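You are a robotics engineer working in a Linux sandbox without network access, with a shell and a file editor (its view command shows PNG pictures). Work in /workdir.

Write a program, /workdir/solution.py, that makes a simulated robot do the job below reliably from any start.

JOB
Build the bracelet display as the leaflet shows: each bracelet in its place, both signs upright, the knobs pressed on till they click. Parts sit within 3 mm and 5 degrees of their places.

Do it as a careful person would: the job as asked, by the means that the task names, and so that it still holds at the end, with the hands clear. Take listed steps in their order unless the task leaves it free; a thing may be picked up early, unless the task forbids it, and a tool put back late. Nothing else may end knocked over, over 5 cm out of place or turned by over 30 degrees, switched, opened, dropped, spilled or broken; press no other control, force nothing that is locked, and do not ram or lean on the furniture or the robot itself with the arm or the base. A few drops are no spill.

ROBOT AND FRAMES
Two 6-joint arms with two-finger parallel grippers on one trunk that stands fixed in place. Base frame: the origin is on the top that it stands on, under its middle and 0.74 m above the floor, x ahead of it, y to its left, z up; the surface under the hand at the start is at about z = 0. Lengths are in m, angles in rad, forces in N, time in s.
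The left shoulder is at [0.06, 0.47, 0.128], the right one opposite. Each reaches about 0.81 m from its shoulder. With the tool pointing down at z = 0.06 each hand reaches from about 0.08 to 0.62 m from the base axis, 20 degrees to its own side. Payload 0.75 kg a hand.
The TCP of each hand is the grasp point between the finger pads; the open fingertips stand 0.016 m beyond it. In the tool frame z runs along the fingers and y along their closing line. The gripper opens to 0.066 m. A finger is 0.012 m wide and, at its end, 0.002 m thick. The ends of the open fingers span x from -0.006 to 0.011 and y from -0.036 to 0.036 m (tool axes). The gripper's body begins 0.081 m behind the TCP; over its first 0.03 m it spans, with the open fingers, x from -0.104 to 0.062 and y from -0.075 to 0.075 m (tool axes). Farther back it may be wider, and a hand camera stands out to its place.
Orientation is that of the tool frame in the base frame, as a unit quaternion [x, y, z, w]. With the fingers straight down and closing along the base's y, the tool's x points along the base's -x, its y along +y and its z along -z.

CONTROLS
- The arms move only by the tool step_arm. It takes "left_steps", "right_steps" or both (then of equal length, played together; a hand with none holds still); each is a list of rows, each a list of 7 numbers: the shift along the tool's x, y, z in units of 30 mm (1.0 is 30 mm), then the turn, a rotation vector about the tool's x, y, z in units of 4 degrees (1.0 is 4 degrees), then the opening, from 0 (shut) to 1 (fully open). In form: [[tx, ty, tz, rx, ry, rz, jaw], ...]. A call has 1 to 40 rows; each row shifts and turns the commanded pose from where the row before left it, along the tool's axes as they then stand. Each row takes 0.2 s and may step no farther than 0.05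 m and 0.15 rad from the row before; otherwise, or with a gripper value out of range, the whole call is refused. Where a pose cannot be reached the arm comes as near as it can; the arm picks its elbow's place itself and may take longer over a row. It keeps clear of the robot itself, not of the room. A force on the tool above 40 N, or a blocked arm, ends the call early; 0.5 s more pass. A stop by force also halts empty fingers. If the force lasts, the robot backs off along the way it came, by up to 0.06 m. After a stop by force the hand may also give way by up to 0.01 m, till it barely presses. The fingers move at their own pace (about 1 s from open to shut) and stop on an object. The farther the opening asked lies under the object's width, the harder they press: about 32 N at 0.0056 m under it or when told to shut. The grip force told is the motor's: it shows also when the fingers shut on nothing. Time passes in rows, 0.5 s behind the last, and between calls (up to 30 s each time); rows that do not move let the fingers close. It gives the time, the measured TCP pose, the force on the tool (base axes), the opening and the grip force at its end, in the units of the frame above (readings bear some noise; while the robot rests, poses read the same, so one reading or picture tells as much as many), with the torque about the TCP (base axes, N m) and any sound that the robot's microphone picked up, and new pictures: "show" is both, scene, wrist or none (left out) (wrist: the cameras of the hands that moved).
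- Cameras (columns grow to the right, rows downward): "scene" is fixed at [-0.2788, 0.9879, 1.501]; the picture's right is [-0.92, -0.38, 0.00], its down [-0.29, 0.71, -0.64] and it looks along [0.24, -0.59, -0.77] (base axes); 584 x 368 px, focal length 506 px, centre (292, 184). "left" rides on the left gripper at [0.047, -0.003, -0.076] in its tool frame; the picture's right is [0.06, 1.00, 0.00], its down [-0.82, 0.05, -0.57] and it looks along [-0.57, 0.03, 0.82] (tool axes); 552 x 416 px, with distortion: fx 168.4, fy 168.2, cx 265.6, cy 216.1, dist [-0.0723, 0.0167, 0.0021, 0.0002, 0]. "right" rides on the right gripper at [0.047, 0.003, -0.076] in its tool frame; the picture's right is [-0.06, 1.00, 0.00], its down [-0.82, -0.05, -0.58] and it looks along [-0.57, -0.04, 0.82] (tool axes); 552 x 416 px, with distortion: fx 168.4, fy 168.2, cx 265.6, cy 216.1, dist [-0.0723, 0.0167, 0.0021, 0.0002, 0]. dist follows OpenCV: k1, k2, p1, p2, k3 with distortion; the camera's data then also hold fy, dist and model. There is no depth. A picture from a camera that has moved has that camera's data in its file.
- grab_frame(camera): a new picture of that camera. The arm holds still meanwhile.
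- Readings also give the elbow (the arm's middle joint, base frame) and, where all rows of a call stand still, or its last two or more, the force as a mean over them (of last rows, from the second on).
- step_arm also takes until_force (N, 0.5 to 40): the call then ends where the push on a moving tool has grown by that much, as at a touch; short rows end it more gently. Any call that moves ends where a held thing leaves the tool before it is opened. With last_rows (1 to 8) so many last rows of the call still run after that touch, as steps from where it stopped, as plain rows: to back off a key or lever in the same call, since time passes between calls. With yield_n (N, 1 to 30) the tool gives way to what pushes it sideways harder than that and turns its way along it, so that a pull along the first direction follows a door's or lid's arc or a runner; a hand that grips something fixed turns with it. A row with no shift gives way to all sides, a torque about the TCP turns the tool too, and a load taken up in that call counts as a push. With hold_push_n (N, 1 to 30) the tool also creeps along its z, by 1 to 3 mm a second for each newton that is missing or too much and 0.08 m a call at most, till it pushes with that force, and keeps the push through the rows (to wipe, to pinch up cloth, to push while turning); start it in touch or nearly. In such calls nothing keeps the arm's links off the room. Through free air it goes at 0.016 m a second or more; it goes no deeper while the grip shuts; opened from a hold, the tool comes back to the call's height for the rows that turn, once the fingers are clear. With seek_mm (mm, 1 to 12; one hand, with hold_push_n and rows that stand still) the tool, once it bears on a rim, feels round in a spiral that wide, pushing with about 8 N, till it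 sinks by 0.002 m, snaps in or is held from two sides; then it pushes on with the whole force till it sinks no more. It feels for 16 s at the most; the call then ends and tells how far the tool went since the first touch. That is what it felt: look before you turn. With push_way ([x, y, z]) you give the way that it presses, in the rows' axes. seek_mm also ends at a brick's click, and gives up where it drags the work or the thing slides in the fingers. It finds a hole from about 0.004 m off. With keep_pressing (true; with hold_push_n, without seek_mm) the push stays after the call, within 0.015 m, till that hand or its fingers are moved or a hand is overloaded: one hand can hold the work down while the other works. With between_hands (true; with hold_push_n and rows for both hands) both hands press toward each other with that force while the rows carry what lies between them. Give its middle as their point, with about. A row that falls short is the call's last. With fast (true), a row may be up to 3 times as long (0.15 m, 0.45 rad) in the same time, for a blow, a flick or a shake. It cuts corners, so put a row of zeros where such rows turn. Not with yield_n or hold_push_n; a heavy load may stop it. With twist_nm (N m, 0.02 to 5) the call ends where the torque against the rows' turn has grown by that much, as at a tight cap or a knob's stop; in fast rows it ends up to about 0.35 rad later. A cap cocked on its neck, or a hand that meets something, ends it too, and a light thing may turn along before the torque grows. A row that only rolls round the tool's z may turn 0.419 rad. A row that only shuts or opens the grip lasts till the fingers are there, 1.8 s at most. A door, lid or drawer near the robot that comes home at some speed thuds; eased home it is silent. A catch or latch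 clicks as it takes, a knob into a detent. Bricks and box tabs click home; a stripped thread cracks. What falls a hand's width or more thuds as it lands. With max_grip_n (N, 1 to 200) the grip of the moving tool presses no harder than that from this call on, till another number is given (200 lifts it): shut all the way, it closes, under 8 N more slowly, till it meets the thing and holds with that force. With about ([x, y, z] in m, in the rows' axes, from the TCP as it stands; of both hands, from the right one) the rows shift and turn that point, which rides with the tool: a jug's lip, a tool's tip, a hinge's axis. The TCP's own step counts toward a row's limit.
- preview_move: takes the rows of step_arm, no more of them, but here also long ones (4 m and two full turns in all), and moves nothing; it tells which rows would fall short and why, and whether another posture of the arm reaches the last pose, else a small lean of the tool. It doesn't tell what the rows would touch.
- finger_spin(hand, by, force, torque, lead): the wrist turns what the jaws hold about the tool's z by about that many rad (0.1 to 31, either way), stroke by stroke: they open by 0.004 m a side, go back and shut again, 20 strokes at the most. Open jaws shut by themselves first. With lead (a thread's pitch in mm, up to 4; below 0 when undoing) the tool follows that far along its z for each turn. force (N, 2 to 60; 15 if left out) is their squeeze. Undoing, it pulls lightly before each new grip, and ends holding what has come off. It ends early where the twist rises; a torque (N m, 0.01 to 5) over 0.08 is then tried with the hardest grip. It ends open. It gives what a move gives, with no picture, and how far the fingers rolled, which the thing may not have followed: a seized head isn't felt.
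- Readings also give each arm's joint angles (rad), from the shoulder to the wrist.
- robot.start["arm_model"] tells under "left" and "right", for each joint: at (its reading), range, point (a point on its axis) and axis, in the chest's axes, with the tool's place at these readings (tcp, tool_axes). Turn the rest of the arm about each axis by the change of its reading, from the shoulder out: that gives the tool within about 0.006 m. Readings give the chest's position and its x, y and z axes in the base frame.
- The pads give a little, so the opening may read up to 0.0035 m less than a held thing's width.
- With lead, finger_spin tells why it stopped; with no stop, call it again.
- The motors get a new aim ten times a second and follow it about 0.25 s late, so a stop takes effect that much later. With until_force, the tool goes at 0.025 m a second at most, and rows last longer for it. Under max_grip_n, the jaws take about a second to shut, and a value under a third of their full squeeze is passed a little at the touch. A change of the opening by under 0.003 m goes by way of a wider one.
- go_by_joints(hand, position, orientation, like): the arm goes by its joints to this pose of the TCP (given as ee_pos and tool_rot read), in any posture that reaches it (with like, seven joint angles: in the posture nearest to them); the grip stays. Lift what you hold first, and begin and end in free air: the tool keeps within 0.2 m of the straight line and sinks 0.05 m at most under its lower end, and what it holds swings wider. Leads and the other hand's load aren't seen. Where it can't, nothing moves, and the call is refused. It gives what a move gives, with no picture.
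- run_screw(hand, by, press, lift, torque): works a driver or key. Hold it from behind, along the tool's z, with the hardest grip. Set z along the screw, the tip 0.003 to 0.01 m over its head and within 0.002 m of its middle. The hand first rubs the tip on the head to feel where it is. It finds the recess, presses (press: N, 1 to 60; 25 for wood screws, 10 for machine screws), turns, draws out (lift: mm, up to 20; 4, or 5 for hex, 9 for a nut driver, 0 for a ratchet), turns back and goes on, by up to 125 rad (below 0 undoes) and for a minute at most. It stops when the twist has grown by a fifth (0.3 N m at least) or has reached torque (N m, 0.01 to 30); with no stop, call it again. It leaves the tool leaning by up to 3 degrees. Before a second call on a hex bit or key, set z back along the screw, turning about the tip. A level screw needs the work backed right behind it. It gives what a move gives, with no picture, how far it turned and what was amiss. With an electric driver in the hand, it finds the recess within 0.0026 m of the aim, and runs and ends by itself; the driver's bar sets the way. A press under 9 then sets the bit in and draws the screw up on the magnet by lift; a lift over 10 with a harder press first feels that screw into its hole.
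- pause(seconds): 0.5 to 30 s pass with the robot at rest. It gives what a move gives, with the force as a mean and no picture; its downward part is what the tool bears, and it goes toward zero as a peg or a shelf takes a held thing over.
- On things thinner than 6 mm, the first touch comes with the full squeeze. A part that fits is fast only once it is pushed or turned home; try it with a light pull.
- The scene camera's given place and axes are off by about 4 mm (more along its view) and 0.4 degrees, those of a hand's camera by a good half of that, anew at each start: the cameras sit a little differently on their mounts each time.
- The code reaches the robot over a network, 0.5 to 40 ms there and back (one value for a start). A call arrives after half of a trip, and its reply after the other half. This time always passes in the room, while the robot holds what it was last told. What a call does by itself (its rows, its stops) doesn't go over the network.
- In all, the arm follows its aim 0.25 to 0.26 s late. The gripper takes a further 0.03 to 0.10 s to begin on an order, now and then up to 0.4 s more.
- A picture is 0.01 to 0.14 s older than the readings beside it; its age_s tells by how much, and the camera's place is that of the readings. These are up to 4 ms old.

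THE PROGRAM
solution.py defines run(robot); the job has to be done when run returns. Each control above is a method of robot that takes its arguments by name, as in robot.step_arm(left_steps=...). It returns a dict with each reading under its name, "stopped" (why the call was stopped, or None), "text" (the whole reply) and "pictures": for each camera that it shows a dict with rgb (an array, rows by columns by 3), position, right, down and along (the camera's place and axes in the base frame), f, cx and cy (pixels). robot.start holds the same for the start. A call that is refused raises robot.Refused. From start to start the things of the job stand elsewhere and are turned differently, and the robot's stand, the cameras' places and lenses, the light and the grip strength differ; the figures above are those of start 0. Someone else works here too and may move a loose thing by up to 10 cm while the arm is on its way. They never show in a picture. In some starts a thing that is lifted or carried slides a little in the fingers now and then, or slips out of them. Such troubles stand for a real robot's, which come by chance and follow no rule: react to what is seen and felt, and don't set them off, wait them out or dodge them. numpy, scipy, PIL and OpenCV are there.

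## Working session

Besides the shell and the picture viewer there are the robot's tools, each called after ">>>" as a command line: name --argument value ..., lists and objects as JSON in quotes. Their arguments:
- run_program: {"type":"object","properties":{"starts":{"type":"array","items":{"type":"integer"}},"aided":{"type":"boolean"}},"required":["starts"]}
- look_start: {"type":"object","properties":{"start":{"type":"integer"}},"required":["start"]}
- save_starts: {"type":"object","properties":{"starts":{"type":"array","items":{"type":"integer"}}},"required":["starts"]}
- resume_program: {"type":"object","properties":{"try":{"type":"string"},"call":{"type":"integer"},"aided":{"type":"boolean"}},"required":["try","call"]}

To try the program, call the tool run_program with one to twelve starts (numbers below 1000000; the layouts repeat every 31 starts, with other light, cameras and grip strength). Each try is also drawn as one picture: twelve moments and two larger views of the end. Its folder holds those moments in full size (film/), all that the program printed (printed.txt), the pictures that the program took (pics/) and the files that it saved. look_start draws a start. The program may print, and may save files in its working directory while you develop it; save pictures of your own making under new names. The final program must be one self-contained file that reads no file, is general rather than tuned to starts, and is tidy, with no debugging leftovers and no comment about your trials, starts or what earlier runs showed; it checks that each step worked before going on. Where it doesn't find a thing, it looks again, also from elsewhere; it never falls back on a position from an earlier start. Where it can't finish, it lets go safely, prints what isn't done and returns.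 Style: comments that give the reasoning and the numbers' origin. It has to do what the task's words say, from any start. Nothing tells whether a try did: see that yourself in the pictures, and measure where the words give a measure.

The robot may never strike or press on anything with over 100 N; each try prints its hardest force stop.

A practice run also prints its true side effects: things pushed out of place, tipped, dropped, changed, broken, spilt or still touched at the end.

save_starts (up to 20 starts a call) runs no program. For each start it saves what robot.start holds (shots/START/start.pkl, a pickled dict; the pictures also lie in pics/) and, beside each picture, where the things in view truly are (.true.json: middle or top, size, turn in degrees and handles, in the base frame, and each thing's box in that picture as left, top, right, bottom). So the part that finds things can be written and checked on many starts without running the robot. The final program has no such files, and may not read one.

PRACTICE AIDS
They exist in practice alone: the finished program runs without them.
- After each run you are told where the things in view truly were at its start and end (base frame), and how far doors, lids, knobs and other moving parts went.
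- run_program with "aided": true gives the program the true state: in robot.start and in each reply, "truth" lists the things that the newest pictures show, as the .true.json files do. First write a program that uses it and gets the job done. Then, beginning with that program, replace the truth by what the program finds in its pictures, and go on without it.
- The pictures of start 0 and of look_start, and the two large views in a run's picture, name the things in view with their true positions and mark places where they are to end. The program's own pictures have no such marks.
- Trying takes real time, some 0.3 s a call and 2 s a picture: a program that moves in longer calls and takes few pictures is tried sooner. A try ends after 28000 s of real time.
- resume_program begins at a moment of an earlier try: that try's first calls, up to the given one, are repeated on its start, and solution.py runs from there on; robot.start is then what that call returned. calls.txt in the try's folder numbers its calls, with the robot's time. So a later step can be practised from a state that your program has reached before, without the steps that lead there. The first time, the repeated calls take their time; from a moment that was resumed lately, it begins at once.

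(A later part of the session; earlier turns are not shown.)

```bash
cd /workdir && cat src/20_pictures.py; cat dev/t94.py; cat dev/t91.py; cat dev/ed.py
```

```text
# ------------------------------------------------------------------ pictures

WORK_AREA = np.array([[-0.08, -0.60], [0.68, 0.40]])      # the part of the table that the hands can reach


def grid(low, high, cell):
    """Points (rows: y, columns: x) that cover a rectangle of the table."""
    x, y = np.meshgrid(np.arange(low[0], high[0], cell), np.arange(low[1], high[1], cell))
    return np.stack([x, y, 0 * x], -1)


def sample(image, pixels, way=cv2.INTER_LINEAR):
    pixels = pixels.astype(np.float32)
    return cv2.remap(image, pixels[..., 0], pixels[..., 1], way, borderMode=cv2.BORDER_REPLICATE)


class Paint:
    """Ranges of brightness, redness and yellowness (see View.colour); several ranges are alternatives."""

    SOFTNESS = np.float32([0.2, 0.05, 0.06])

    def __init__(self, *ranges, rough=False, fringe=0.2):
        """fringe: by so many pixels its edges may all seem to lie inside or outside of the true ones."""
        self.ranges, self.rough, self.fringe = np.float32(ranges), rough, fringe

    def match(self, colour, shade=0):
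        best = 0
        for low, high in self.ranges.transpose(0, 2, 1):
            beyond = (colour - np.clip(colour, low - np.float32([shade, 0, 0]), high)) / self.SOFTNESS
            best = np.maximum(best, np.exp(-0.5 * (beyond ** 2).sum(-1)))
        return best

    def map(self, view, shade=0):
        """How well each pixel matches, if it may be darker by so much. Braided cord is rough: its brightness varies by 4 %
        or more, the table's by 1 %."""
        colour = view.colour(view.rgb)
        if not self.rough:
            return self.match(colour, shade)
        smooth = cv2.GaussianBlur(colour, (0, 0), 1.5)
        roughness = cv2.GaussianBlur(np.abs(colour - smooth)[..., 0], (0, 0), 1.2)
        return self.match(smooth, shade) * np.clip(roughness / 0.02 - 0.75, 0, 1)


class View:
    """A hand camera's picture, with its lens and its camera's pose (x right, y down, z along the view)."""

    TONES = np.float32([[1 / 3, 1, 0.5], [1 / 3, -1, 0.5], [1 / 3, 0, -1]])      # brightness, redness and yellowness from RGB

    def __init__(self, picture, arm):
        self.rgb = np.asarray(picture["rgb"])
        self.focal = np.array([picture["f"], picture["fy"]])
        self.centre = np.array([picture["cx"], picture["cy"]])
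        self.dist = np.array(picture["dist"], float)
        self.arm, self.joints, self.opening = arm, arm.joints.copy(), arm.opening
        self.update()
        # Most of the work area is bare table: its colour, out of the shadows, tells exposure and colour cast.
        pixels = self.project(grid(*WORK_AREA, 0.015).reshape(-1, 3))
        seen = self.read(self.rgb, pixels[self.shows(pixels)]).astype(np.float32)
        seen = seen[np.argsort(seen.sum(1))][len(seen) // 2:len(seen) * 9 // 10]
        self.white = np.median(seen, axis=0) if len(seen) else np.float32([200, 200, 200])

    def update(self):
        """Take the camera's pose from the arm's calibration, and mask the fingers."""
        self.tool = self.arm.tool(self.joints)
        self.pose = self.tool @ self.arm.mount
        self.hidden = 255 * cv2.dilate(self.mask(fingers(self.opening), self.tool), np.ones((5, 5), np.uint8))
        self.hidden[-30:] = 255      # the palm may show along the lower border
        self.covers = {}
        return self

    def colour(self, rgb):
        """Brightness, redness and yellowness: logarithms of the ratios to the table, whose colour is thus (0, 0, 0)."""
        logs = np.log(np.maximum(rgb, 0) / self.white + np.float32(0.05)) - np.float32(0.05)
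        return logs @ self.TONES

    def project(self, points):
        p = (points - self.pose[:3, 3]) @ self.pose[:3, :3]
        # Points far outside the picture, or behind the camera, are held at three focal lengths.
        z = np.maximum(p[..., 2], np.hypot(p[..., 0], p[..., 1]) / 3 + 1e-9)
        x, y = p[..., 0] / z, p[..., 1] / z
        r2 = x * x + y * y
        k1, k2, p1, p2, k3 = self.dist
        a = 1 + r2 * (k1 + r2 * (k2 + r2 * k3))
        return np.stack([x * a + 2 * p1 * x * y + p2 * (r2 + 2 * x * x),
                         y * a + 2 * p2 * x * y + p1 * (r2 + 2 * y * y)], -1) * self.focal + self.centre

    def read(self, image, pixels):
        height, width = self.rgb.shape[:2]
        at = np.clip(np.rint(pixels).astype(int), 0, [width - 1, height - 1])
        return image[at[..., 1], at[..., 0]]

    def shows(self, pixels, hidden=None, heights=0.0):
        """Whether what lies at these pixels, at these heights, is in sight (see covered)."""
        height, width = self.rgb.shape[:2]
        inside = ((pixels >= 3) & (pixels <= [width - 4, height - 4])).all(-1)
        return inside & (self.read(self.hidden if hidden is None else hidden, pixels) <= np.clip(heights / MM + 1.5, 0, 254))

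    def rims(self, pieces, pose, spacing):
        """For each piece, points round its silhouette, so many pixels apart, and the rim's direction there."""
        eye = apply(inverse(pose), self.pose[:3, 3])
        for piece in pieces:
            rays = unit(piece - eye)
            x, y, z = ahead = unit(rays.sum(0))
            across = np.array([[-z, 0, x], [x * y, -x * x - z * z, y * z]])
            plane = np.float32(rays @ across.T / np.maximum(rays @ ahead, 1e-3)[:, None])
            corners = cv2.convexHull(plane, returnPoints=False)[:, 0]
            if cv2.contourArea(plane[corners], oriented=True) < 0:
                corners = corners[::-1]
            corners = np.append(corners, corners[0])
            arc = np.cumsum(np.append(0, np.linalg.norm(np.diff(rays[corners], axis=0), axis=1) + 1e-9))
            count = max(8, int(arc[-1] * self.focal[0] / spacing))
            at = (np.arange(count) + 0.5) * arc[-1] / count
            edge = np.searchsorted(arc, at) - 1
            along = np.diff(piece[corners], axis=0)[edge]
            points = piece[corners[edge]] + along * ((at - arc[edge]) / np.diff(arc)[edge])[:, None]
            yield apply(pose, points), unit(along) @ pose[:3, :3].T

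    def polygons(self, rims):
        """The rims in the picture, in eighths of a pixel; of those behind the camera, nothing."""
        points = np.vstack(rims)
        ends = np.cumsum([len(rim) for rim in rims])[:-1]
        ahead = (points - self.pose[:3, 3]) @ self.pose[:3, 2] > 0
        pixels = np.rint(self.project(points) * 8).astype(np.int32)
        return [polygon for polygon, shown in zip(np.split(pixels, ends), np.split(ahead, ends)) if shown.any()]

    def filled(self, polygons, values=itertools.repeat(1)):
        mask = np.zeros(self.rgb.shape[:2], np.uint8)
        for polygon, value in zip(polygons, values):
            cv2.fillPoly(mask, [polygon], value, shift=3)
        return mask

    def mask(self, pieces, pose):
        return self.filled(self.polygons([points for points, _ in self.rims(pieces, pose, 1.5)]))

    def covered(self, others):
        """For each pixel, below what height (mm) the fingers or these things may hide what is there: the camera looks down."""
        for thing in others:
            if self.covers.get(thing, [None])[0] is not thing.pose:
                tops = [int(min(apply(thing.pose, piece)[:, 2].max() / MM, 255)) for piece in thing.hull()]
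                rims = [points for points, _ in self.rims(thing.hull(), thing.pose, 2)]
                self.covers[thing] = thing.pose, [(polygon, top) for rim, top in zip(rims, tops) for polygon in self.polygons([rim])]
        covers = sorted((cover for thing in others for cover in self.covers[thing][1]), key=lambda cover: cover[1])
        heights = self.filled([polygon for polygon, _ in covers], [top for _, top in covers])
        return np.maximum(self.hidden, cv2.dilate(heights, np.ones((5, 5), np.uint8)))

    def normals(self, points, along):
        pixels = self.project(points)
        return pixels, unit(self.project(points + 1e-4 * along) - pixels)[:, ::-1] * [1, -1]

    def outline(self, pieces, pose, hidden):
        """Points 3 pixels apart on the outline of all pieces together: in space, in the picture, and the outward normals."""
        rims, along = zip(*self.rims(pieces, pose, 1))
        points = np.vstack(rims)[::3]
        pixels, normals = self.normals(points, np.vstack(along)[::3])
        keep = self.shows(pixels, hidden, points[:, 2])
        if len(pieces) > 1:
            keep &= self.read(self.filled(self.polygons(rims)), pixels + 1.8 * normals) == 0
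        return points[keep], pixels[keep], normals[keep]

    def edges(self, pixels, normals, reach, paint):
        """Along each normal, the best edge within the reach (pixels) with the paint on its inner side; and how good it is, 0 to 1.

        Next to a thing its shadow may be as dark as it is. But a shadow has no hue and fades slowly; so hue counts threefold, and
        of the change over 2 pixels (the blur's width), only what it has beyond the change before and behind.
        """
        steps = np.arange(-reach - 3, reach + 3.1, 0.5)
        values = sample(self.rgb.astype(np.float32), pixels[:, None] + steps[:, None] * normals[:, None], cv2.INTER_CUBIC)
        tones = values / self.white @ (self.TONES * np.float32([1, 3, 3]))
        change = tones[:, 4:] - tones[:, :-4]
        slope = np.linalg.norm(change[:, 3:-3], axis=2)
        peak = (slope[:, 1:-1] >= slope[:, 2:]) & (slope[:, 1:-1] > slope[:, :-2])
        contrast = np.linalg.norm(change[:, 4:-4] - (change[:, :-8] + change[:, 8:]) / 2, axis=2) / (tones[:, 6:-6, 0] + 0.2)
        match = paint.match(self.colour(values))
        merit = peak * contrast / (contrast + 0.1) * (0.15 + 0.85 * match[:, 2:-10]) * (1 - 0.6 * match[:, 10:-2])
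        steps = steps[6:-6]
        best = np.argmax(merit * (1 - 0.4 * np.abs(steps) / reach), axis=1)
        rows = np.arange(len(pixels))
        before, at, after = (slope[rows, best + k] for k in range(3))
        offset = steps[best] + np.clip(0.25 * (before - after) / np.minimum(before - 2 * at + after, -1e-6), -0.5, 0.5)
        return pixels + offset[:, None] * normals, merit[rows, best]


class Fit:
    """Moves a thing until its outline lies on the edges in the pictures.

    spread: how far it may shift along and turn about the axes of frame (standard deviations). reach: how far off it may be at
    first, in pixels. others: things that may hide it. riders: those of them that stand on it, and whose outlines count too.
    """

    def __init__(self, thing, pose, views, spread, reach, frame=None, others=(), riders=()):
        self.first, self.frame = pose, shift(*pose[:3, 3]) if frame is None else frame
        self.faces = [(view, view.covered([other for other in others if other is not owner]),
                       [apply(place, piece) for piece in pieces], paint)
                      for owner, place in [(thing, np.eye(4))] + [(rider, rider.place) for rider in riders]
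                      for pieces, paint in owner.faces for view in views]
        self.step, self.prior = np.zeros(7), np.diag(np.array([*spread, thing.paint.fringe]) ** -2)
        self.pose, self.information, self.shown, self.support = pose, self.prior, 0, 0.0
        while reach > 3:
            self.improve(int(reach))
            reach *= 0.6
        self.improve(3)
        self.improve(2)

    def at(self, step):
        return self.frame @ nudged(np.eye(4), step) @ inverse(self.frame) @ self.first

    def improve(self, reach):
        rows = []
        around = [self.at(self.step[:6] + 1e-5 * e) @ inverse(self.pose) for e in np.eye(6)]
        for view, hidden, pieces, paint in self.faces:
            points, pixels, normals = view.outline(pieces, self.pose, hidden)
            if len(points):
                found, merit = view.edges(pixels + self.step[6] * normals, normals, reach, paint)
                slopes = ((view.project(apply(np.array(around), points)) - pixels) * normals).sum(-1).T / 1e-5
                rows.append(np.c_[slopes, np.ones(len(points)), ((found - pixels) * normals).sum(1) - self.step[6],
                                  merit * view.shows(found, hidden, points[:, 2])])
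        if not rows:
            return
        rows = np.vstack(rows)
        slopes, gaps, trust = rows[:, :7], rows[:, 7], np.clip(rows[:, 8] / 0.4, 0, 1) ** 2
        change = np.zeros(7)
        for scale in np.geomspace(reach / 2, max(0.4, reach / 6), 8):      # far points count less and less
            weights = trust / (1 + ((gaps - slopes @ change) / scale) ** 2) / (1.2 * scale) ** 2
            self.information = slopes.T @ (weights[:, None] * slopes) + self.prior
            change = np.linalg.solve(self.information, slopes.T @ (weights * gaps) - self.prior @ self.step)
        self.step = self.step + change
        self.pose = self.at(self.step[:6])
        self.shown = len(rows)
        self.support = np.mean((np.abs(gaps - slopes @ change) < 1) * np.sqrt(trust))      # the share of the outline that is borne out

    def doubt(self):
        """The covariance of the pose."""
        return np.linalg.inv(self.information)[:6, :6]


def search(views, paint, stencils, yaws, low, high, others=(), count=3, level=0):
    """The best places on the table, or at this level over it, for a pattern of paint, as (score, pose) pairs.

    stencils: (height, inside, outside); the last two tell of x and y (mm) whether the paint should be there, or should not.
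    """
    margin, cell = (0.15, 5 * MM) if len(yaws) > 1 else (0.051, 3 * MM)      # the small things are the round ones
    points = grid(np.subtract(low, margin), np.add(high, margin), cell) + level * UP
    matches = [paint.map(view) for view in views]
    hidden = [view.covered(others) for view in views]
    layers = []
    for height, _, _ in stencils:
        total, weight = np.zeros((2, *points.shape[:2]), np.float32)
        for view, match, covered in zip(views, matches, hidden):
            pixels = view.project(points + height * MM * UP)
            nearness = view.shows(pixels, covered, level + height * MM) * np.linalg.norm(points - view.pose[:3, 3], axis=-1) ** -6
            total += sample(match, pixels) * nearness
            weight += nearness
        layers.append((total / (weight + 1e-6), np.float32(weight > 0)))
    half = int(margin / cell)
    around = grid([-half, -half], [half + 1, half + 1], 1) * cell / MM
    scores = np.zeros((len(yaws), *points.shape[:2]), np.float32)
    for score, yaw in zip(scores, yaws):
        x, y, _ = np.moveaxis(apply(turn(2, -yaw), around), -1, 0)
        for (_, inside, outside), (layer, seen) in zip(stencils, layers):
            for sign, kernel in ((1, np.float32(inside(x, y))), (-1, np.float32(outside(x, y)))):
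                if kernel.any():      # what is out of sight counts for nothing, but two thirds in sight are enough
                    shown = np.maximum(cv2.filter2D(seen, -1, kernel), 0.65 * kernel.sum())
                    score += sign * cv2.filter2D(layer, -1, kernel) / shown / len(stencils)
    best = np.where(((points[..., :2] >= low) & (points[..., :2] <= high)).all(-1), scores.max(0), -1)
    places = []
    for _ in range(count):
        at = np.unravel_index(best.argmax(), best.shape)
        places.append((float(best[at]), flat(*points[at][:2], yaws[scores[:, at[0], at[1]].argmax()], level)))
        best[np.linalg.norm(points - points[at], axis=-1) < 0.02] = -1
    return places
from off import *
from multiprocessing import Pool
INK={'p':Paint([(-1.6,-.3),(.4,2),(-.2,1)]),'h':Paint([(-1.6,0),(0,.4),(.5,2.5)])}
def one(run):
    C=cases(run); out=[]; last=None
    for k,(n,V) in C.items():
        if 'sign' not in n['thing'] or n['what']!='look' or len(V)<2 or V[0].rgb.tobytes()==last: continue
        last=V[0].rgb.tobytes(); T=things(n); t=[x for x in T if x.name==n['thing']][0]; v=V[0]; p=n['pose']
        tr=[x for x in v.truth if x['name']==t.name]
        if not tr: continue
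        e=truerr(v,T,t,p); oth=[x for x in T if x is not t and x.pose is not None]
        face=grid(7*MM-t.size/2,t.size/2-7*MM,.5*MM)[...,[0,2,1]]; P=apply(p@shift(z=t.size[1]/2+3*MM),face); px=v.project(P)
        sh=v.shows(px,v.covered([o for o in oth if o.mounted]),P[...,2]).mean(); c=v.colour(sample(v.rgb,px))
        out.append((t.name[0],'absent' if np.linalg.norm(e)>30 else 'there','hold' if p[2,3]<.015 else 'base' if p[2,3]<.05 else 'bar',sh>.8,t.paint.match(c).mean(),INK[t.name[0]].match(c).mean(),sh,abs(unit(apply(inverse(p),v.pose[:3,3]))[1])))
    return out
R=[x for o in Pool(6).map(one,sorted(r for a in sys.argv[1:] for r in glob.glob('runs/%s*'%a))) for x in o]
import itertools as it
for key,g in it.groupby(sorted(R,key=lambda x:x[:4]),key=lambda x:x[:4]):
    a=np.array([x[4:] for x in g]); print(*key,len(a),*[n+str(np.percentile(a[:,i],[0,50,100])) for i,n in enumerate(['ground','ink','shown','angle'])])
from off import *
from multiprocessing import Pool
def one(run):
    C=cases(run); out=[]; last=None
    for k,(n,V) in C.items():
        if 'sign' not in n['thing'] or n['what']!='look' or len(V)<2 or V[0].rgb.tobytes()==last: continue
        last=V[0].rgb.tobytes(); T=things(n); t=[x for x in T if x.name==n['thing']][0]; G=T[0].pose@t.place
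        seated=np.linalg.norm((G-n['pose'])[:3,3])<.02; start=G if seated else t.pose
        oth=[x for x in T if x is not t and x.pose is not None]
        if seated:      # as see_base does
            for v in V:
                f=Fit(T[0],T[0].pose,[v],[.005,.005,.002,.005,.005,.02],18,others=oth[1:]+[t],riders=[p for p in T if p.mounted and isinstance(p,(Roll,Bar))])
                if f.support>.6: v.pose,v.covers=T[0].pose@inverse(f.pose)@v.pose,{}
        tr=[x for x in V[0].truth if x['name']==t.name]
        if not tr: continue
        tr=tr[0]; e=truerr(V[0],T,t,start); p,s=t.measure(V,start,oth,.006 if seated else .012,t.seated_spreads if seated else t.spreads)
        sl=-np.arcsin(p[2,0])/DEG; ln=apply(inverse(start)@p,t.size[1]*UP)[1]*1e3
        each=[Thing.measure(t,V,start@turn(0,l*DEG),oth,.006,t.seated_spreads)[1] for l in(0,6,-6)]
        kind='absent' if np.linalg.norm(e)>30 else 'level' if tr['tilt']<3 else 'slant' if tr['centre'][2]-start[2,3]-t.size[1]/2>.0015 else 'lean'
        out.append((run[-7:],k,t.name[0],seated,kind,tr['tilt'],sl,ln,s,each))
    return out
R=[x for o in Pool(6).map(one,sorted(r for a in sys.argv[1:] for r in glob.glob('runs/%s*'%a))) for x in o]
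import itertools as it
for key,g in it.groupby(sorted(R,key=lambda x:x[2:5]),key=lambda x:x[2:5]):
    g=list(g); print(key,len(g),'support',np.sort([x[8] for x in g])[[0,min(1,len(g)-1),len(g)//2,-1]],'slant',np.sort(np.abs([x[6] for x in g]))[[0,-1]],'lean',np.sort(np.abs([x[7] for x in g]))[[0,min(1,len(g)-1),-min(3,len(g)),-min(2,len(g)),-1]])
    for x in g:
        if key[2] in('lean','absent') or key[2]=='level' and np.hypot(x[6],x[7])>2.5 or x[8]<.68: print('    ',x[0],x[1],'t%d'%x[5],'%.1f %.1f %.2f'%x[6:9],np.array(x[9]))
def sub(path, a, b):
    path='/workdir/src/'+path if not path.startswith('/') else path
    s=open(path).read(); assert s.count(a)==1,(path,s.count(a),a); open(path,'w').write(s.replace(a,b))
def cut(path, a, b, new):
    """replace from the start of a up to the start of b (None: the end)"""
    path='/workdir/src/'+path if not path.startswith('/') else path
    s=open(path).read(); i=s.index(a); j=len(s) if b is None else s.index(b,i); open(path,'w').write(s[:i]+new+s[j:])
```

```bash
cd /workdir && cat src/50_world.py; cat dev/t26.py; cat dev/off.py
```

```text
# ------------------------------------------------------------------ keeping clear

class World:
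    """The things that have been found, the clutter that is left over, and ways for the arms between them."""

    MARGIN = 25 * MM      # a hand under way strays from its path by up to half of this
    TRUNK = [Solid(0, 50, radius=55), Solid(0, 100, radius=35), Solid(0, 900, radius=25, x=-5)]
    FOOT = [Solid(0, 30, radius=105), Solid(0, 160, radius=50)]      # of an arm

    def __init__(self, arms):
        self.arms, self.things, self.clutter = arms, [], None

    def known(self, *but):
        return [thing for thing in self.things if thing.pose is not None and thing not in but]

    def carve(self, views):
        """Clutter is the space up to 6 cm high which no picture shows to be bare table or a known thing."""
        table = grid(*WORK_AREA, 0.01).reshape(-1, 3)
        points = np.vstack([table + z * UP for z in np.arange(0.005, 0.06, 0.01)])
        free, seen = np.zeros((2, len(points)), bool)
        for view in views:
            pixels = view.project(points)
            shown = view.shows(pixels)
            strange = cv2.erode(np.uint8(TABLE.map(view) < 0.3) & (view.covered(self.known()) == 0), np.ones((3, 3), np.uint8))
            free |= shown & (view.read(strange, pixels) == 0)
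            seen |= shown
        standing = np.logical_and.accumulate((seen & ~free).reshape(-1, len(table))).ravel()
        self.clutter = cKDTree(np.vstack([points[standing], [0, 0, -1]]))

    def gaps(self, arm, joints, opening, load=None, but=(), at_work=False):
        """For each posture, the distance that the arm keeps from each obstacle; the last is the table.

        At work the fingers move slowly and are meant to come close, so their distances count up to fourfold.
        """
        hand, forearm, upper = arm.balls(joints, opening, load)
        both = np.concatenate([hand, forearm], -2)
        low, high = both[..., :2].reshape(-1, 2).min(0), both[..., :2].reshape(-1, 2).max(0)

        weights = np.ones(both.shape[-2])
        if at_work:
            weights[:2 * len(FINGER_BALLS)] = np.tile(np.interp(FINGER_BALLS[:, 2] / MM, [-60, -20, 12], [1.5, 2, 4]), 2)

        def to_solids(solids, pose, balls=both):
            distances = np.min([solid.distance(pose, balls[..., :3]) for solid in solids], 0) - balls[..., 3]
            return (distances * weights[:balls.shape[-2]]).min(-1)

        def to_balls(others, balls):
            a, b = balls[..., None, :], others[..., None, :, :]
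            return (np.linalg.norm(a[..., :3] - b[..., :3], axis=-1) - a[..., 3] - b[..., 3]).min((-1, -2))

        def doubtful(gap):
            """What is only surmised is avoided, but bars the way only from 4 cm deep on."""
            return 5 * MM + np.where(gap > 0, gap, gap / 8)

        # The robot keeps these balls off a point of the arm's foot: there preview_move begins to refuse.
        guard = np.array([(0, side * (opening / MM / 2 + 4), -38, 151) for side in (-1, 1)] + [(-11, 0, -108, 182)]) * MM
        gaps = [to_balls(np.array([[*arm.shoulder[:2], 35 * MM, 0]]), moved(arm.tool(joints), guard)),
                to_balls(upper[..., 1:, :], hand), to_solids(self.TRUNK, np.eye(4)),
                to_solids(self.FOOT, shift(*arm.shoulder[:2]), hand)]
        if not at_work:      # before an arm sets to work, the other one makes way
            other, = (a for a in self.arms if a is not arm)
            gaps.append(to_balls(np.vstack(other.balls(other.joints, other.opening))[::3], both[..., ::2, :]) - 0.04)
        for thing in self.known(*but):
            if isinstance(thing, Leaflet):      # other cards may stand in a row with it
                wall = -apply(inverse(thing.pose @ turn(1, Leaflet.LEAN)), both[..., :3])[..., 0] - both[..., 3]
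                wall = np.maximum(wall.clip(-0.01 if at_work else 3 * MM), both[..., 2] - 0.3)      # it never bars the way
                gaps += [to_solids(thing.solids, thing.pose), doubtful(wall.min(-1))]
            elif np.linalg.norm(thing.pose[:2, 3] - thing.pose[:2, 3].clip(low, high)) < 0.2:
                gaps.append(to_solids(thing.solids, thing.pose))
        if self.clutter is not None:
            distances = self.clutter.query(hand[..., :3], distance_upper_bound=0.08)[0].clip(0, 1) - hand[..., 3] - 5 * MM
            gaps.append(doubtful(np.maximum(distances, distances * weights[:hand.shape[-2]]).min(-1)))
        return np.stack(gaps + [(hand[..., 2] - hand[..., 3]).min(-1)], -1)

    def cost(self, arm, poses, opening, but=()):
        """How ill each tool pose suits the arm: 0 with room all round, infinite out of reach or in a collision."""
        joints, room = arm.solve(poses)
        room, cost = np.where(poses[..., 2, 2] < 0, room, -1), np.full(room.shape, np.inf)      # the fingers never point up
        if (room > 0).any():
            gaps = self.gaps(arm, joints[room > 0], opening, None, but, True)
            crowding = sum(weight * (np.maximum(1 - gaps[:, :-1] / near, 0) ** 2).sum(-1)
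                           for weight, near in ((4, self.MARGIN), (10, 8 * MM)))
            cost[room > 0] = np.where(gaps.min(-1) > 0, crowding + np.maximum(1 - room[room > 0] / 0.3, 0) ** 2, np.inf)
        return cost

    def route(self, arm, goal):
        """Joint angles to pass through: straight if that is clear, else with both ends raised, and drawn in if need be."""
        load = None if arm.part is None else moved(arm.held, np.vstack([solid.balls() for solid in arm.part.solids]))
        best, best_lack = None, np.inf
        ways = [(0, 0)] + [(height, inwards) for inwards in (0, 0.06, 0.12) for height in (0.04, 0.08, 0.13, 0.19)]
        for height, inwards in ways:
            corners = [arm.joints] + [arm.raised(end, height, inwards) for end in (arm.joints, goal) if height] + [goal]
            path = np.vstack([np.linspace(a, b, int(np.abs(b - a) @ [25, 25, 20, 10, 10, 6]) + 2)      # a posture every 2 cm or so
                              for a, b in zip(corners, corners[1:])])
            gaps = self.gaps(arm, path, arm.opening, load, [arm.part])
            # Near its ends the way may be as narrow as they are.
            tips = arm.tool(path)[:, :3, 3]
            wanted = np.minimum(*(gaps[end] + 0.3 * np.linalg.norm(tips - tips[end], axis=1)[:, None] for end in (0, -1)))
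            lacks = (np.minimum(wanted, self.MARGIN) - gaps).max(0).clip(0)
            lack = np.linalg.norm(lacks)
            if lack < best_lack - 1 * MM and lacks.max() < 18 * MM:
                best, best_lack = corners[1:], lack
            if lack < 3 * MM:
                break
        if best is None:
            raise Interrupted("no clear way")
        return best

    def free_spots(self, thing, pose=np.eye(4), count=10):
        """Places on the table with room for the thing in this pose, above all those between the arms."""
        spots = grid((0.1, -0.36), (0.5, 0.22), 0.02).reshape(-1, 3) + 8 * MM * UP
        fixed = [(solid, shift(*arm.shoulder[:2])) for arm in self.arms for solid in self.FOOT] + [(self.TRUNK[0], np.eye(4))]
        solids = fixed + [(solid, other.pose) for other in self.known(thing) for solid in other.solids]
        room = np.min([solid.distance(pose, spots) for solid, pose in solids] + [self.clutter.query(spots)[0]], 0)
        room -= np.linalg.norm(apply(pose, np.vstack(thing.hull()))[:, :2], axis=1).max()
        merit = np.where(room > 10 * MM, np.minimum(room, 0.05) - 0.15 * np.abs(spots[:, 1]), -np.inf)
        for _ in range(count):
            if merit.max() > -np.inf:
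                spot = spots[merit.argmax()]
                merit[np.linalg.norm(spots - spot, axis=1) < 0.07] = -np.inf
                yield spot[:2]


# ------------------------------------------------------------------ choosing arm and grasp

class Move:
    """One carry: the arm takes the part with this grip, at this yaw and lean, to the goal. That is a pose on the table or,
    if the part is to be fitted into something, one in the base's axes."""

    def __init__(self, cost, hand, index, goal, fitted, final):
        self.cost, (self.arm, self.grip), self.index, self.goal, self.fitted, self.final = cost, hand, index, goal, fitted, final
        self.grasp, self.approach = self.grip.grasps[index], self.grip.approaches[index]


def plan(world, part, base):
    """The next move towards the part's place. Its first grip is the best; the others are for awkward cases."""
    if part.fallen():
        return tipping_move(world, part)
    move = cheapest_move(world, part, base, part.grips[:1])
    if move.cost > 6 and len(part.grips) > 1:
        move = cheapest_move(world, part, base, part.grips)
    return move


def grasp_costs(world, part, hand, pose, rise=None, among=...):
    """For each of the grip's grasps, or those among them, how ill it suits the arm with the part at this pose, and above that."""
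    (arm, grip), up = hand, rise or part.rise(hand[1])
    stops = [(1, 0, grip.grasps), (0.3, up / 2, grip.approaches), (0.15, up, grip.approaches), (0.15, up, grip.grasps)]
    return sum(weight * world.cost(arm, shift(z=z) @ pose @ poses[among], grip.opening, [part]) for weight, z, poses in stops)


def taking_costs(world, part, hand):
    costs = grasp_costs(world, part, hand, part.pose)
    for tried, index in part.failed:
        costs[index] += 1.5 * (tried == hand)
    return costs


def tipping_move(world, part):
    """A part that has fallen over is stood up on the table, a quarter turn at a time. If no hand can come at it low enough
    for that, it is first carried to where one can."""
    hands = [(arm, part.tipping) for arm in world.arms]
    spots = list(world.free_spots(part, part.falls[0], 6)) or [part.pose[:2, 3]]
    standing = np.array([flat(*spot, yaw) for spot in spots for yaw in YAWS[::2]])[:, None]
    goals, rest, moves = np.vstack([standing] + [standing @ fall for fall in part.falls]), [np.zeros(len(standing))], []
    for k, fall in enumerate(part.falls):      # what the next quarter turn would cost from there, and 6 for each one to come
        among = [12, 0], [2 * k, 2 * k + 1]
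        rest.append(np.min([grasp_costs(world, part, hand, standing @ fall, among=among).min(1) for hand in hands], 0) + 6 * (k + 1))
    for hand in hands:
        takes = taking_costs(world, part, hand)
        among = takes.argmin(0), np.arange(len(TIPPING))      # the best yaw for each lean
        total = takes[among] + grasp_costs(world, part, hand, goals, among=among) + np.concatenate(rest)[:, None]
        goal, lean = np.unravel_index(total.argmin(), total.shape)
        moves.append(Move(total.min(), hand, (among[0][lean], lean), goals[goal, 0], False, False))
    return min(moves, key=lambda move: move.cost)


def cheapest_move(world, part, base, grips):
    """If no arm can well take the part to its place in one carry, it is first set down where the rest is easy."""
    hands = list(itertools.product(world.arms, grips))

    def costs(pose, rise=None):
        return {hand: grasp_costs(world, part, hand, pose, rise) for hand in hands}

    def carry(hand, take, put, turn_steps):
        """The cheapest grasp where the part is turned by so many steps of YAWS: its cost and its index."""
        total = take + np.roll(put, -turn_steps, 0) + hand[1].dislike
        return total.min(), np.unravel_index(total.argmin(), total.shape)

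    takes, puts = {hand: taking_costs(world, part, hand) for hand in hands}, costs(base @ part.place, part.depth + 20 * MM)
    moves = [Move(cost, hand, index, part.place @ turn(2, YAWS[k]), True, True)
             for hand in hands for k in part.turns for cost, index in [carry(hand, takes[hand], puts[hand], k)]]
    if min(move.cost for move in moves) > min(map(np.min, takes.values())) + min(map(np.min, puts.values())) + 3:
        fitted = part.slots is not None
        for stop in part.slots if fitted else [flat(*spot) for spot in world.free_spots(part)]:
            there = costs(base @ stop if fitted else stop)
            for k in part.turns if fitted else range(len(YAWS)):
                rest = min(carry(hand, np.roll(there[hand], -k, 0), puts[hand], j)[0] for hand in hands for j in part.turns)
                moves += [Move(cost + rest + 2.5, hand, index, stop @ turn(2, YAWS[k]), fitted, False)
                          for hand in hands for cost, index in [carry(hand, takes[hand], there[hand], k)]]
    return min(moves, key=lambda move: move.cost)
# planner on all layouts from the truth
from off import *
from lay import layout
import os; os.chdir('/workdir')
def world(k):
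    T=layout(k); st=pickle.load(open(f'shots/{k}/start.pkl','rb')); e=Job(Fake(st)); g=lambda n:[t for t in T if t['name']==n]
    b=g('display base')[0]; e.base.pose=flat(*b['centre'][:2],(b['yaw']+90)*DEG)
    for a in e.arms: a.joints=a.solve(hand_pose([0.26,0.45*np.sign(a.shoulder[1]),0.26]))[0]
    used=[]
    for p in e.parts:
        ts=[t for t in g(p.name) if not any(t is u for u in used)]
        if ts:
            t=ts[0]; used.append(t); p.pose=tpose(t)
            if isinstance(p,Bar) and t['tilt']: p.pose=tpose(t,.008)@turn(0 if t['tilt']>25 else 1,t['tilt']*DEG)
    h,pr=e.parts[12].pose,e.parts[11].pose
    if h is not None: e.holder.pose=h@turn(2,0 if pr is None or (inverse(h)@pr)[1,3]<0 else np.pi)@inverse(Holder.SLOTS['header sign'])
    L=[t for t in T if 'leaflet' in t['name'] or 'card' in t['name']]
    e.world.clutter=cKDTree([[0,0,-1]]); e.share_out()
    return e
if __name__=='__main__':
  for k in map(int,sys.argv[1:]) if sys.argv[1:] else range(31):
    e=world(k); B=e.base.pose; s='%2d'%k
    for p in e.parts:
        s+='|'+p.name[:2]
        if p.pose is None: s+='?'; p.pose=B@p.place; continue
        try:
            for _ in range(3):
                m=plan(e.world,p,B); s+=f" {m.arm.side[0]}{chr(39)*p.grips.index(m.grip)}{m.grip.leans[m.index[1]]:.0f}"+(f":{m.cost:.0f}" if m.cost>2.5 else ''); p.pose=B@m.goal if m.fitted else m.goal
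                if m.final: break
        except Interrupted as x: s+=' NONE'; p.pose=B@p.place
    print(s)
import sys,pickle,json,glob,time; sys.path.insert(0,'/workdir/dev'); sys.path.insert(0,'/workdir')
from prog import *
from mont import mont
np.set_printoptions(linewidth=200,suppress=True,precision=2)
class Fake:
    def __init__(s,start): s.start=start
def load(run):
    f=open(run+'/log.pkl','rb'); out=[]
    try:
        while True: out.append(pickle.load(f))
    except Exception: pass
    if isinstance(out[0],list): out=[e[:3] for e in out[0]]
    return out
def pic(p):
    return p if p['rgb'].ndim==3 else dict(p,rgb=cv2.imdecode(p['rgb'],1))
def draw(v,items,scale=2,crop=None):
    im=cv2.resize(v.rgb[...,::-1].copy(),None,fx=scale,fy=scale,interpolation=cv2.INTER_CUBIC); allp=[]
    for faces,pose in items:
        for pieces,paint in faces:
            P,px,n=v.outline(pieces,pose,v.hidden); allp.append(px)
            for p in px: cv2.circle(im,tuple(np.rint(((p+.5)*scale-.5)*16).astype(int)),12,(0,255,0),-1,cv2.LINE_AA,4)
    if crop:
        allp=np.vstack(allp); c=(allp.min(0)+allp.max(0))/2 if len(allp) else np.array([276,150])
        im=cv2.getRectSubPix(im,(int(crop[0]*scale),int(crop[1]*scale)),tuple(map(float,c*scale)))
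    return im
def replay(run):
    """views of an e2 run with calibration redone; cached"""
    import os
    log=load(run); rb=Fake(log[0][2]); arms={s:Arm(rb,s) for s in('right','left')}; C=Calibration(list(arms.values())); V=[]; truth={}
    for e in log:
        if e[0]=='note':
            if e[1]=='view': V[-1].tag=e[2]['tag']
            continue
        n,k,r=e; t=r.get('truth',[]) if isinstance(r,dict) else []; t=t['things'] if isinstance(t,dict) else t
        for x in t: truth[(x['name'],round(x['centre'][0],2),round(x['centre'][1],2))]=x
        if 'right_joint angles' in r:
            for A in arms.values(): A.take(r)
        for side,p in r['pictures'].items():
            if side!='scene':
                A=arms[side]; V.append(View(pic(p),A)); V[-1].tag='start'
    truth=list(truth.values()); b=[t for t in truth if t['name']=='display base'][0]
    if os.path.exists(run+'/cal.pkl'): cal=pickle.load(open(run+'/cal.pkl','rb'))
    else:
        for v in V[:2]: C.see_fingers(v)
        for v in V:
            if v.tag=='base' or (v.tag=='survey' and not any(s[0] is v.arm and s[1] is not None for s in C.evidence)):
                v.update()
                if v.tag=='survey':
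                    sc,pose=search([v],WALNUT,Base.stencils,np.arange(0,180,6)*DEG,(.15,-.3),(.55,.15),(),1)[0]
                    f=max([Fit(Base.faces,pose@turn(2,a),[v],[.03]*3+[.1]*3,16) for a in(0,np.pi)],key=lambda f:f.support)
                    if not C.places: C.places.append(np.r_[f.pose[:2,3],heading(f.pose)])
                else: f=Fit(Base.faces,C.base(),[v],[.02]*3+[.06]*3,16)
                if f.support>.6: C.see_base(v,f)
        cal=(C.places,{s:(a.offsets,a.mount) for s,a in arms.items()}); pickle.dump(cal,open(run+'/cal.pkl','wb'))
    for s,a in arms.items(): a.offsets,a.mount=cal[1][s]
    for v in V: v.update()
    return V,truth,flat(*cal[0][-1])
RUNS=['runs/010_start7']+sorted(r for r in glob.glob('runs/011_*') if not r.endswith('12'))
def tpose(t,z=None):
    return flat(t['centre'][0],t['centre'][1],t['yaw']*DEG,t['foot_top_z'][0] if z is None else z)
def target(v,truth):
    ts=[t for t in truth if t['name']==v.tag]
    return min(ts,key=lambda t:np.linalg.norm(v.project(np.array(t['centre']))-[265,110]))
def crop(v,p,w,h,scale):
    c=v.project(np.array(p)); im=cv2.getRectSubPix(v.rgb[...,::-1].copy(),(w,h),tuple(map(float,c)))
    return cv2.resize(im,None,fx=scale,fy=scale,interpolation=cv2.INTER_CUBIC)
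def mine(T,B):
    """truth -> my frame through the base; returns function(t,z)->pose"""
    b=[t for t in T if t['name']=='display base'][0]; M=B@inverse(flat(b['centre'][0],b['centre'][1],(b['yaw']+90)*DEG))
    return lambda t,z=None: M@tpose(t,z)
def rectify(v,pose,u,w,cell):
    """picture on the plane z=0 of pose; columns x in u, rows y in w (mm)"""
    g=grid((u[0]*MM,w[0]*MM),(u[1]*MM,w[1]*MM),cell*MM); px=v.project(apply(pose,g))
    im=sample(v.rgb[...,::-1].copy(),px,cv2.INTER_CUBIC); im[~v.shows(px)]=(255,0,255); return im
def ck(run,n=0):
    import prog
    u=pickle.Unpickler(open('%s/ck%02d.pkl'%(run,n),'rb')); u.persistent_load=lambda k:getattr(prog,{'_c':'Knob'}.get(k,k)); return u.load()
def allviews(run,job):
    """every hand picture of the run, with the job's calibration"""
    V=[]
    for e in load(run):
        if e[0] in('note','refused'): continue
        r=e[2]
        if 'right_joint angles' in r and e[0]!='grab_frame':
            for a in job.arms: a.take(r)
        for a in job.arms:
            if a.side in r['pictures']: V.append(View(pic(r['pictures'][a.side]),a)); V[-1].truth=r.get('truth')
    return V
def cases(run):
    """{k: (note, views)} of a run with the wrapping harness"""
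    log=load(run); rb=Fake(log[0][2]); arms={s:Arm(rb,s) for s in('right','left')}; raw=[]; out={}
    for e in log:
        if e[0]=='refused': continue
        if e[0]=='note':
            n=e[2]; A=arms[n['side']]; A.offsets,A.mount=n['offsets'],n['mount']; V=[]
            for p,j,o,t in raw[-n['n']:]:
                A.joints,A.opening=j,o; V.append(View(pic(p),A)); V[-1].truth=t['things'] if isinstance(t,dict) else t
            out[n['k']]=(n,V); continue
        r=e[2]
        if e[0]!='grab_frame': last=r
        for s,A in arms.items():
            if s in r['pictures']: A.take(last); raw.append((r['pictures'][s],A.joints,A.opening,r.get('truth')))
    return out
def things(note):
    T=[Base('base'),Leaflet('leaflet'),Holder('sign holder')]+parts_in_order()
    for t,(p,m) in zip(T,note['things']): t.pose,t.mounted=p,m
    return T
def truerr(view,T,thing,pose):
    """truth - mine (mm), through the base"""
    b=[x for x in view.truth if x['name']=='display base']; ts=[x for x in view.truth if x['name']==thing.name]
    if not b or not ts: return np.full(3,np.nan)
    b=b[0]; M=T[0].pose@inverse(flat(b['centre'][0],b['centre'][1],(b['yaw']+90)*DEG))
    h=np.vstack(thing.hull()); c=apply(pose,(h.min(0)+h.max(0))/2)
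    return min((apply(M,np.array(x['centre']))-c for x in ts),key=np.linalg.norm)*1e3
```

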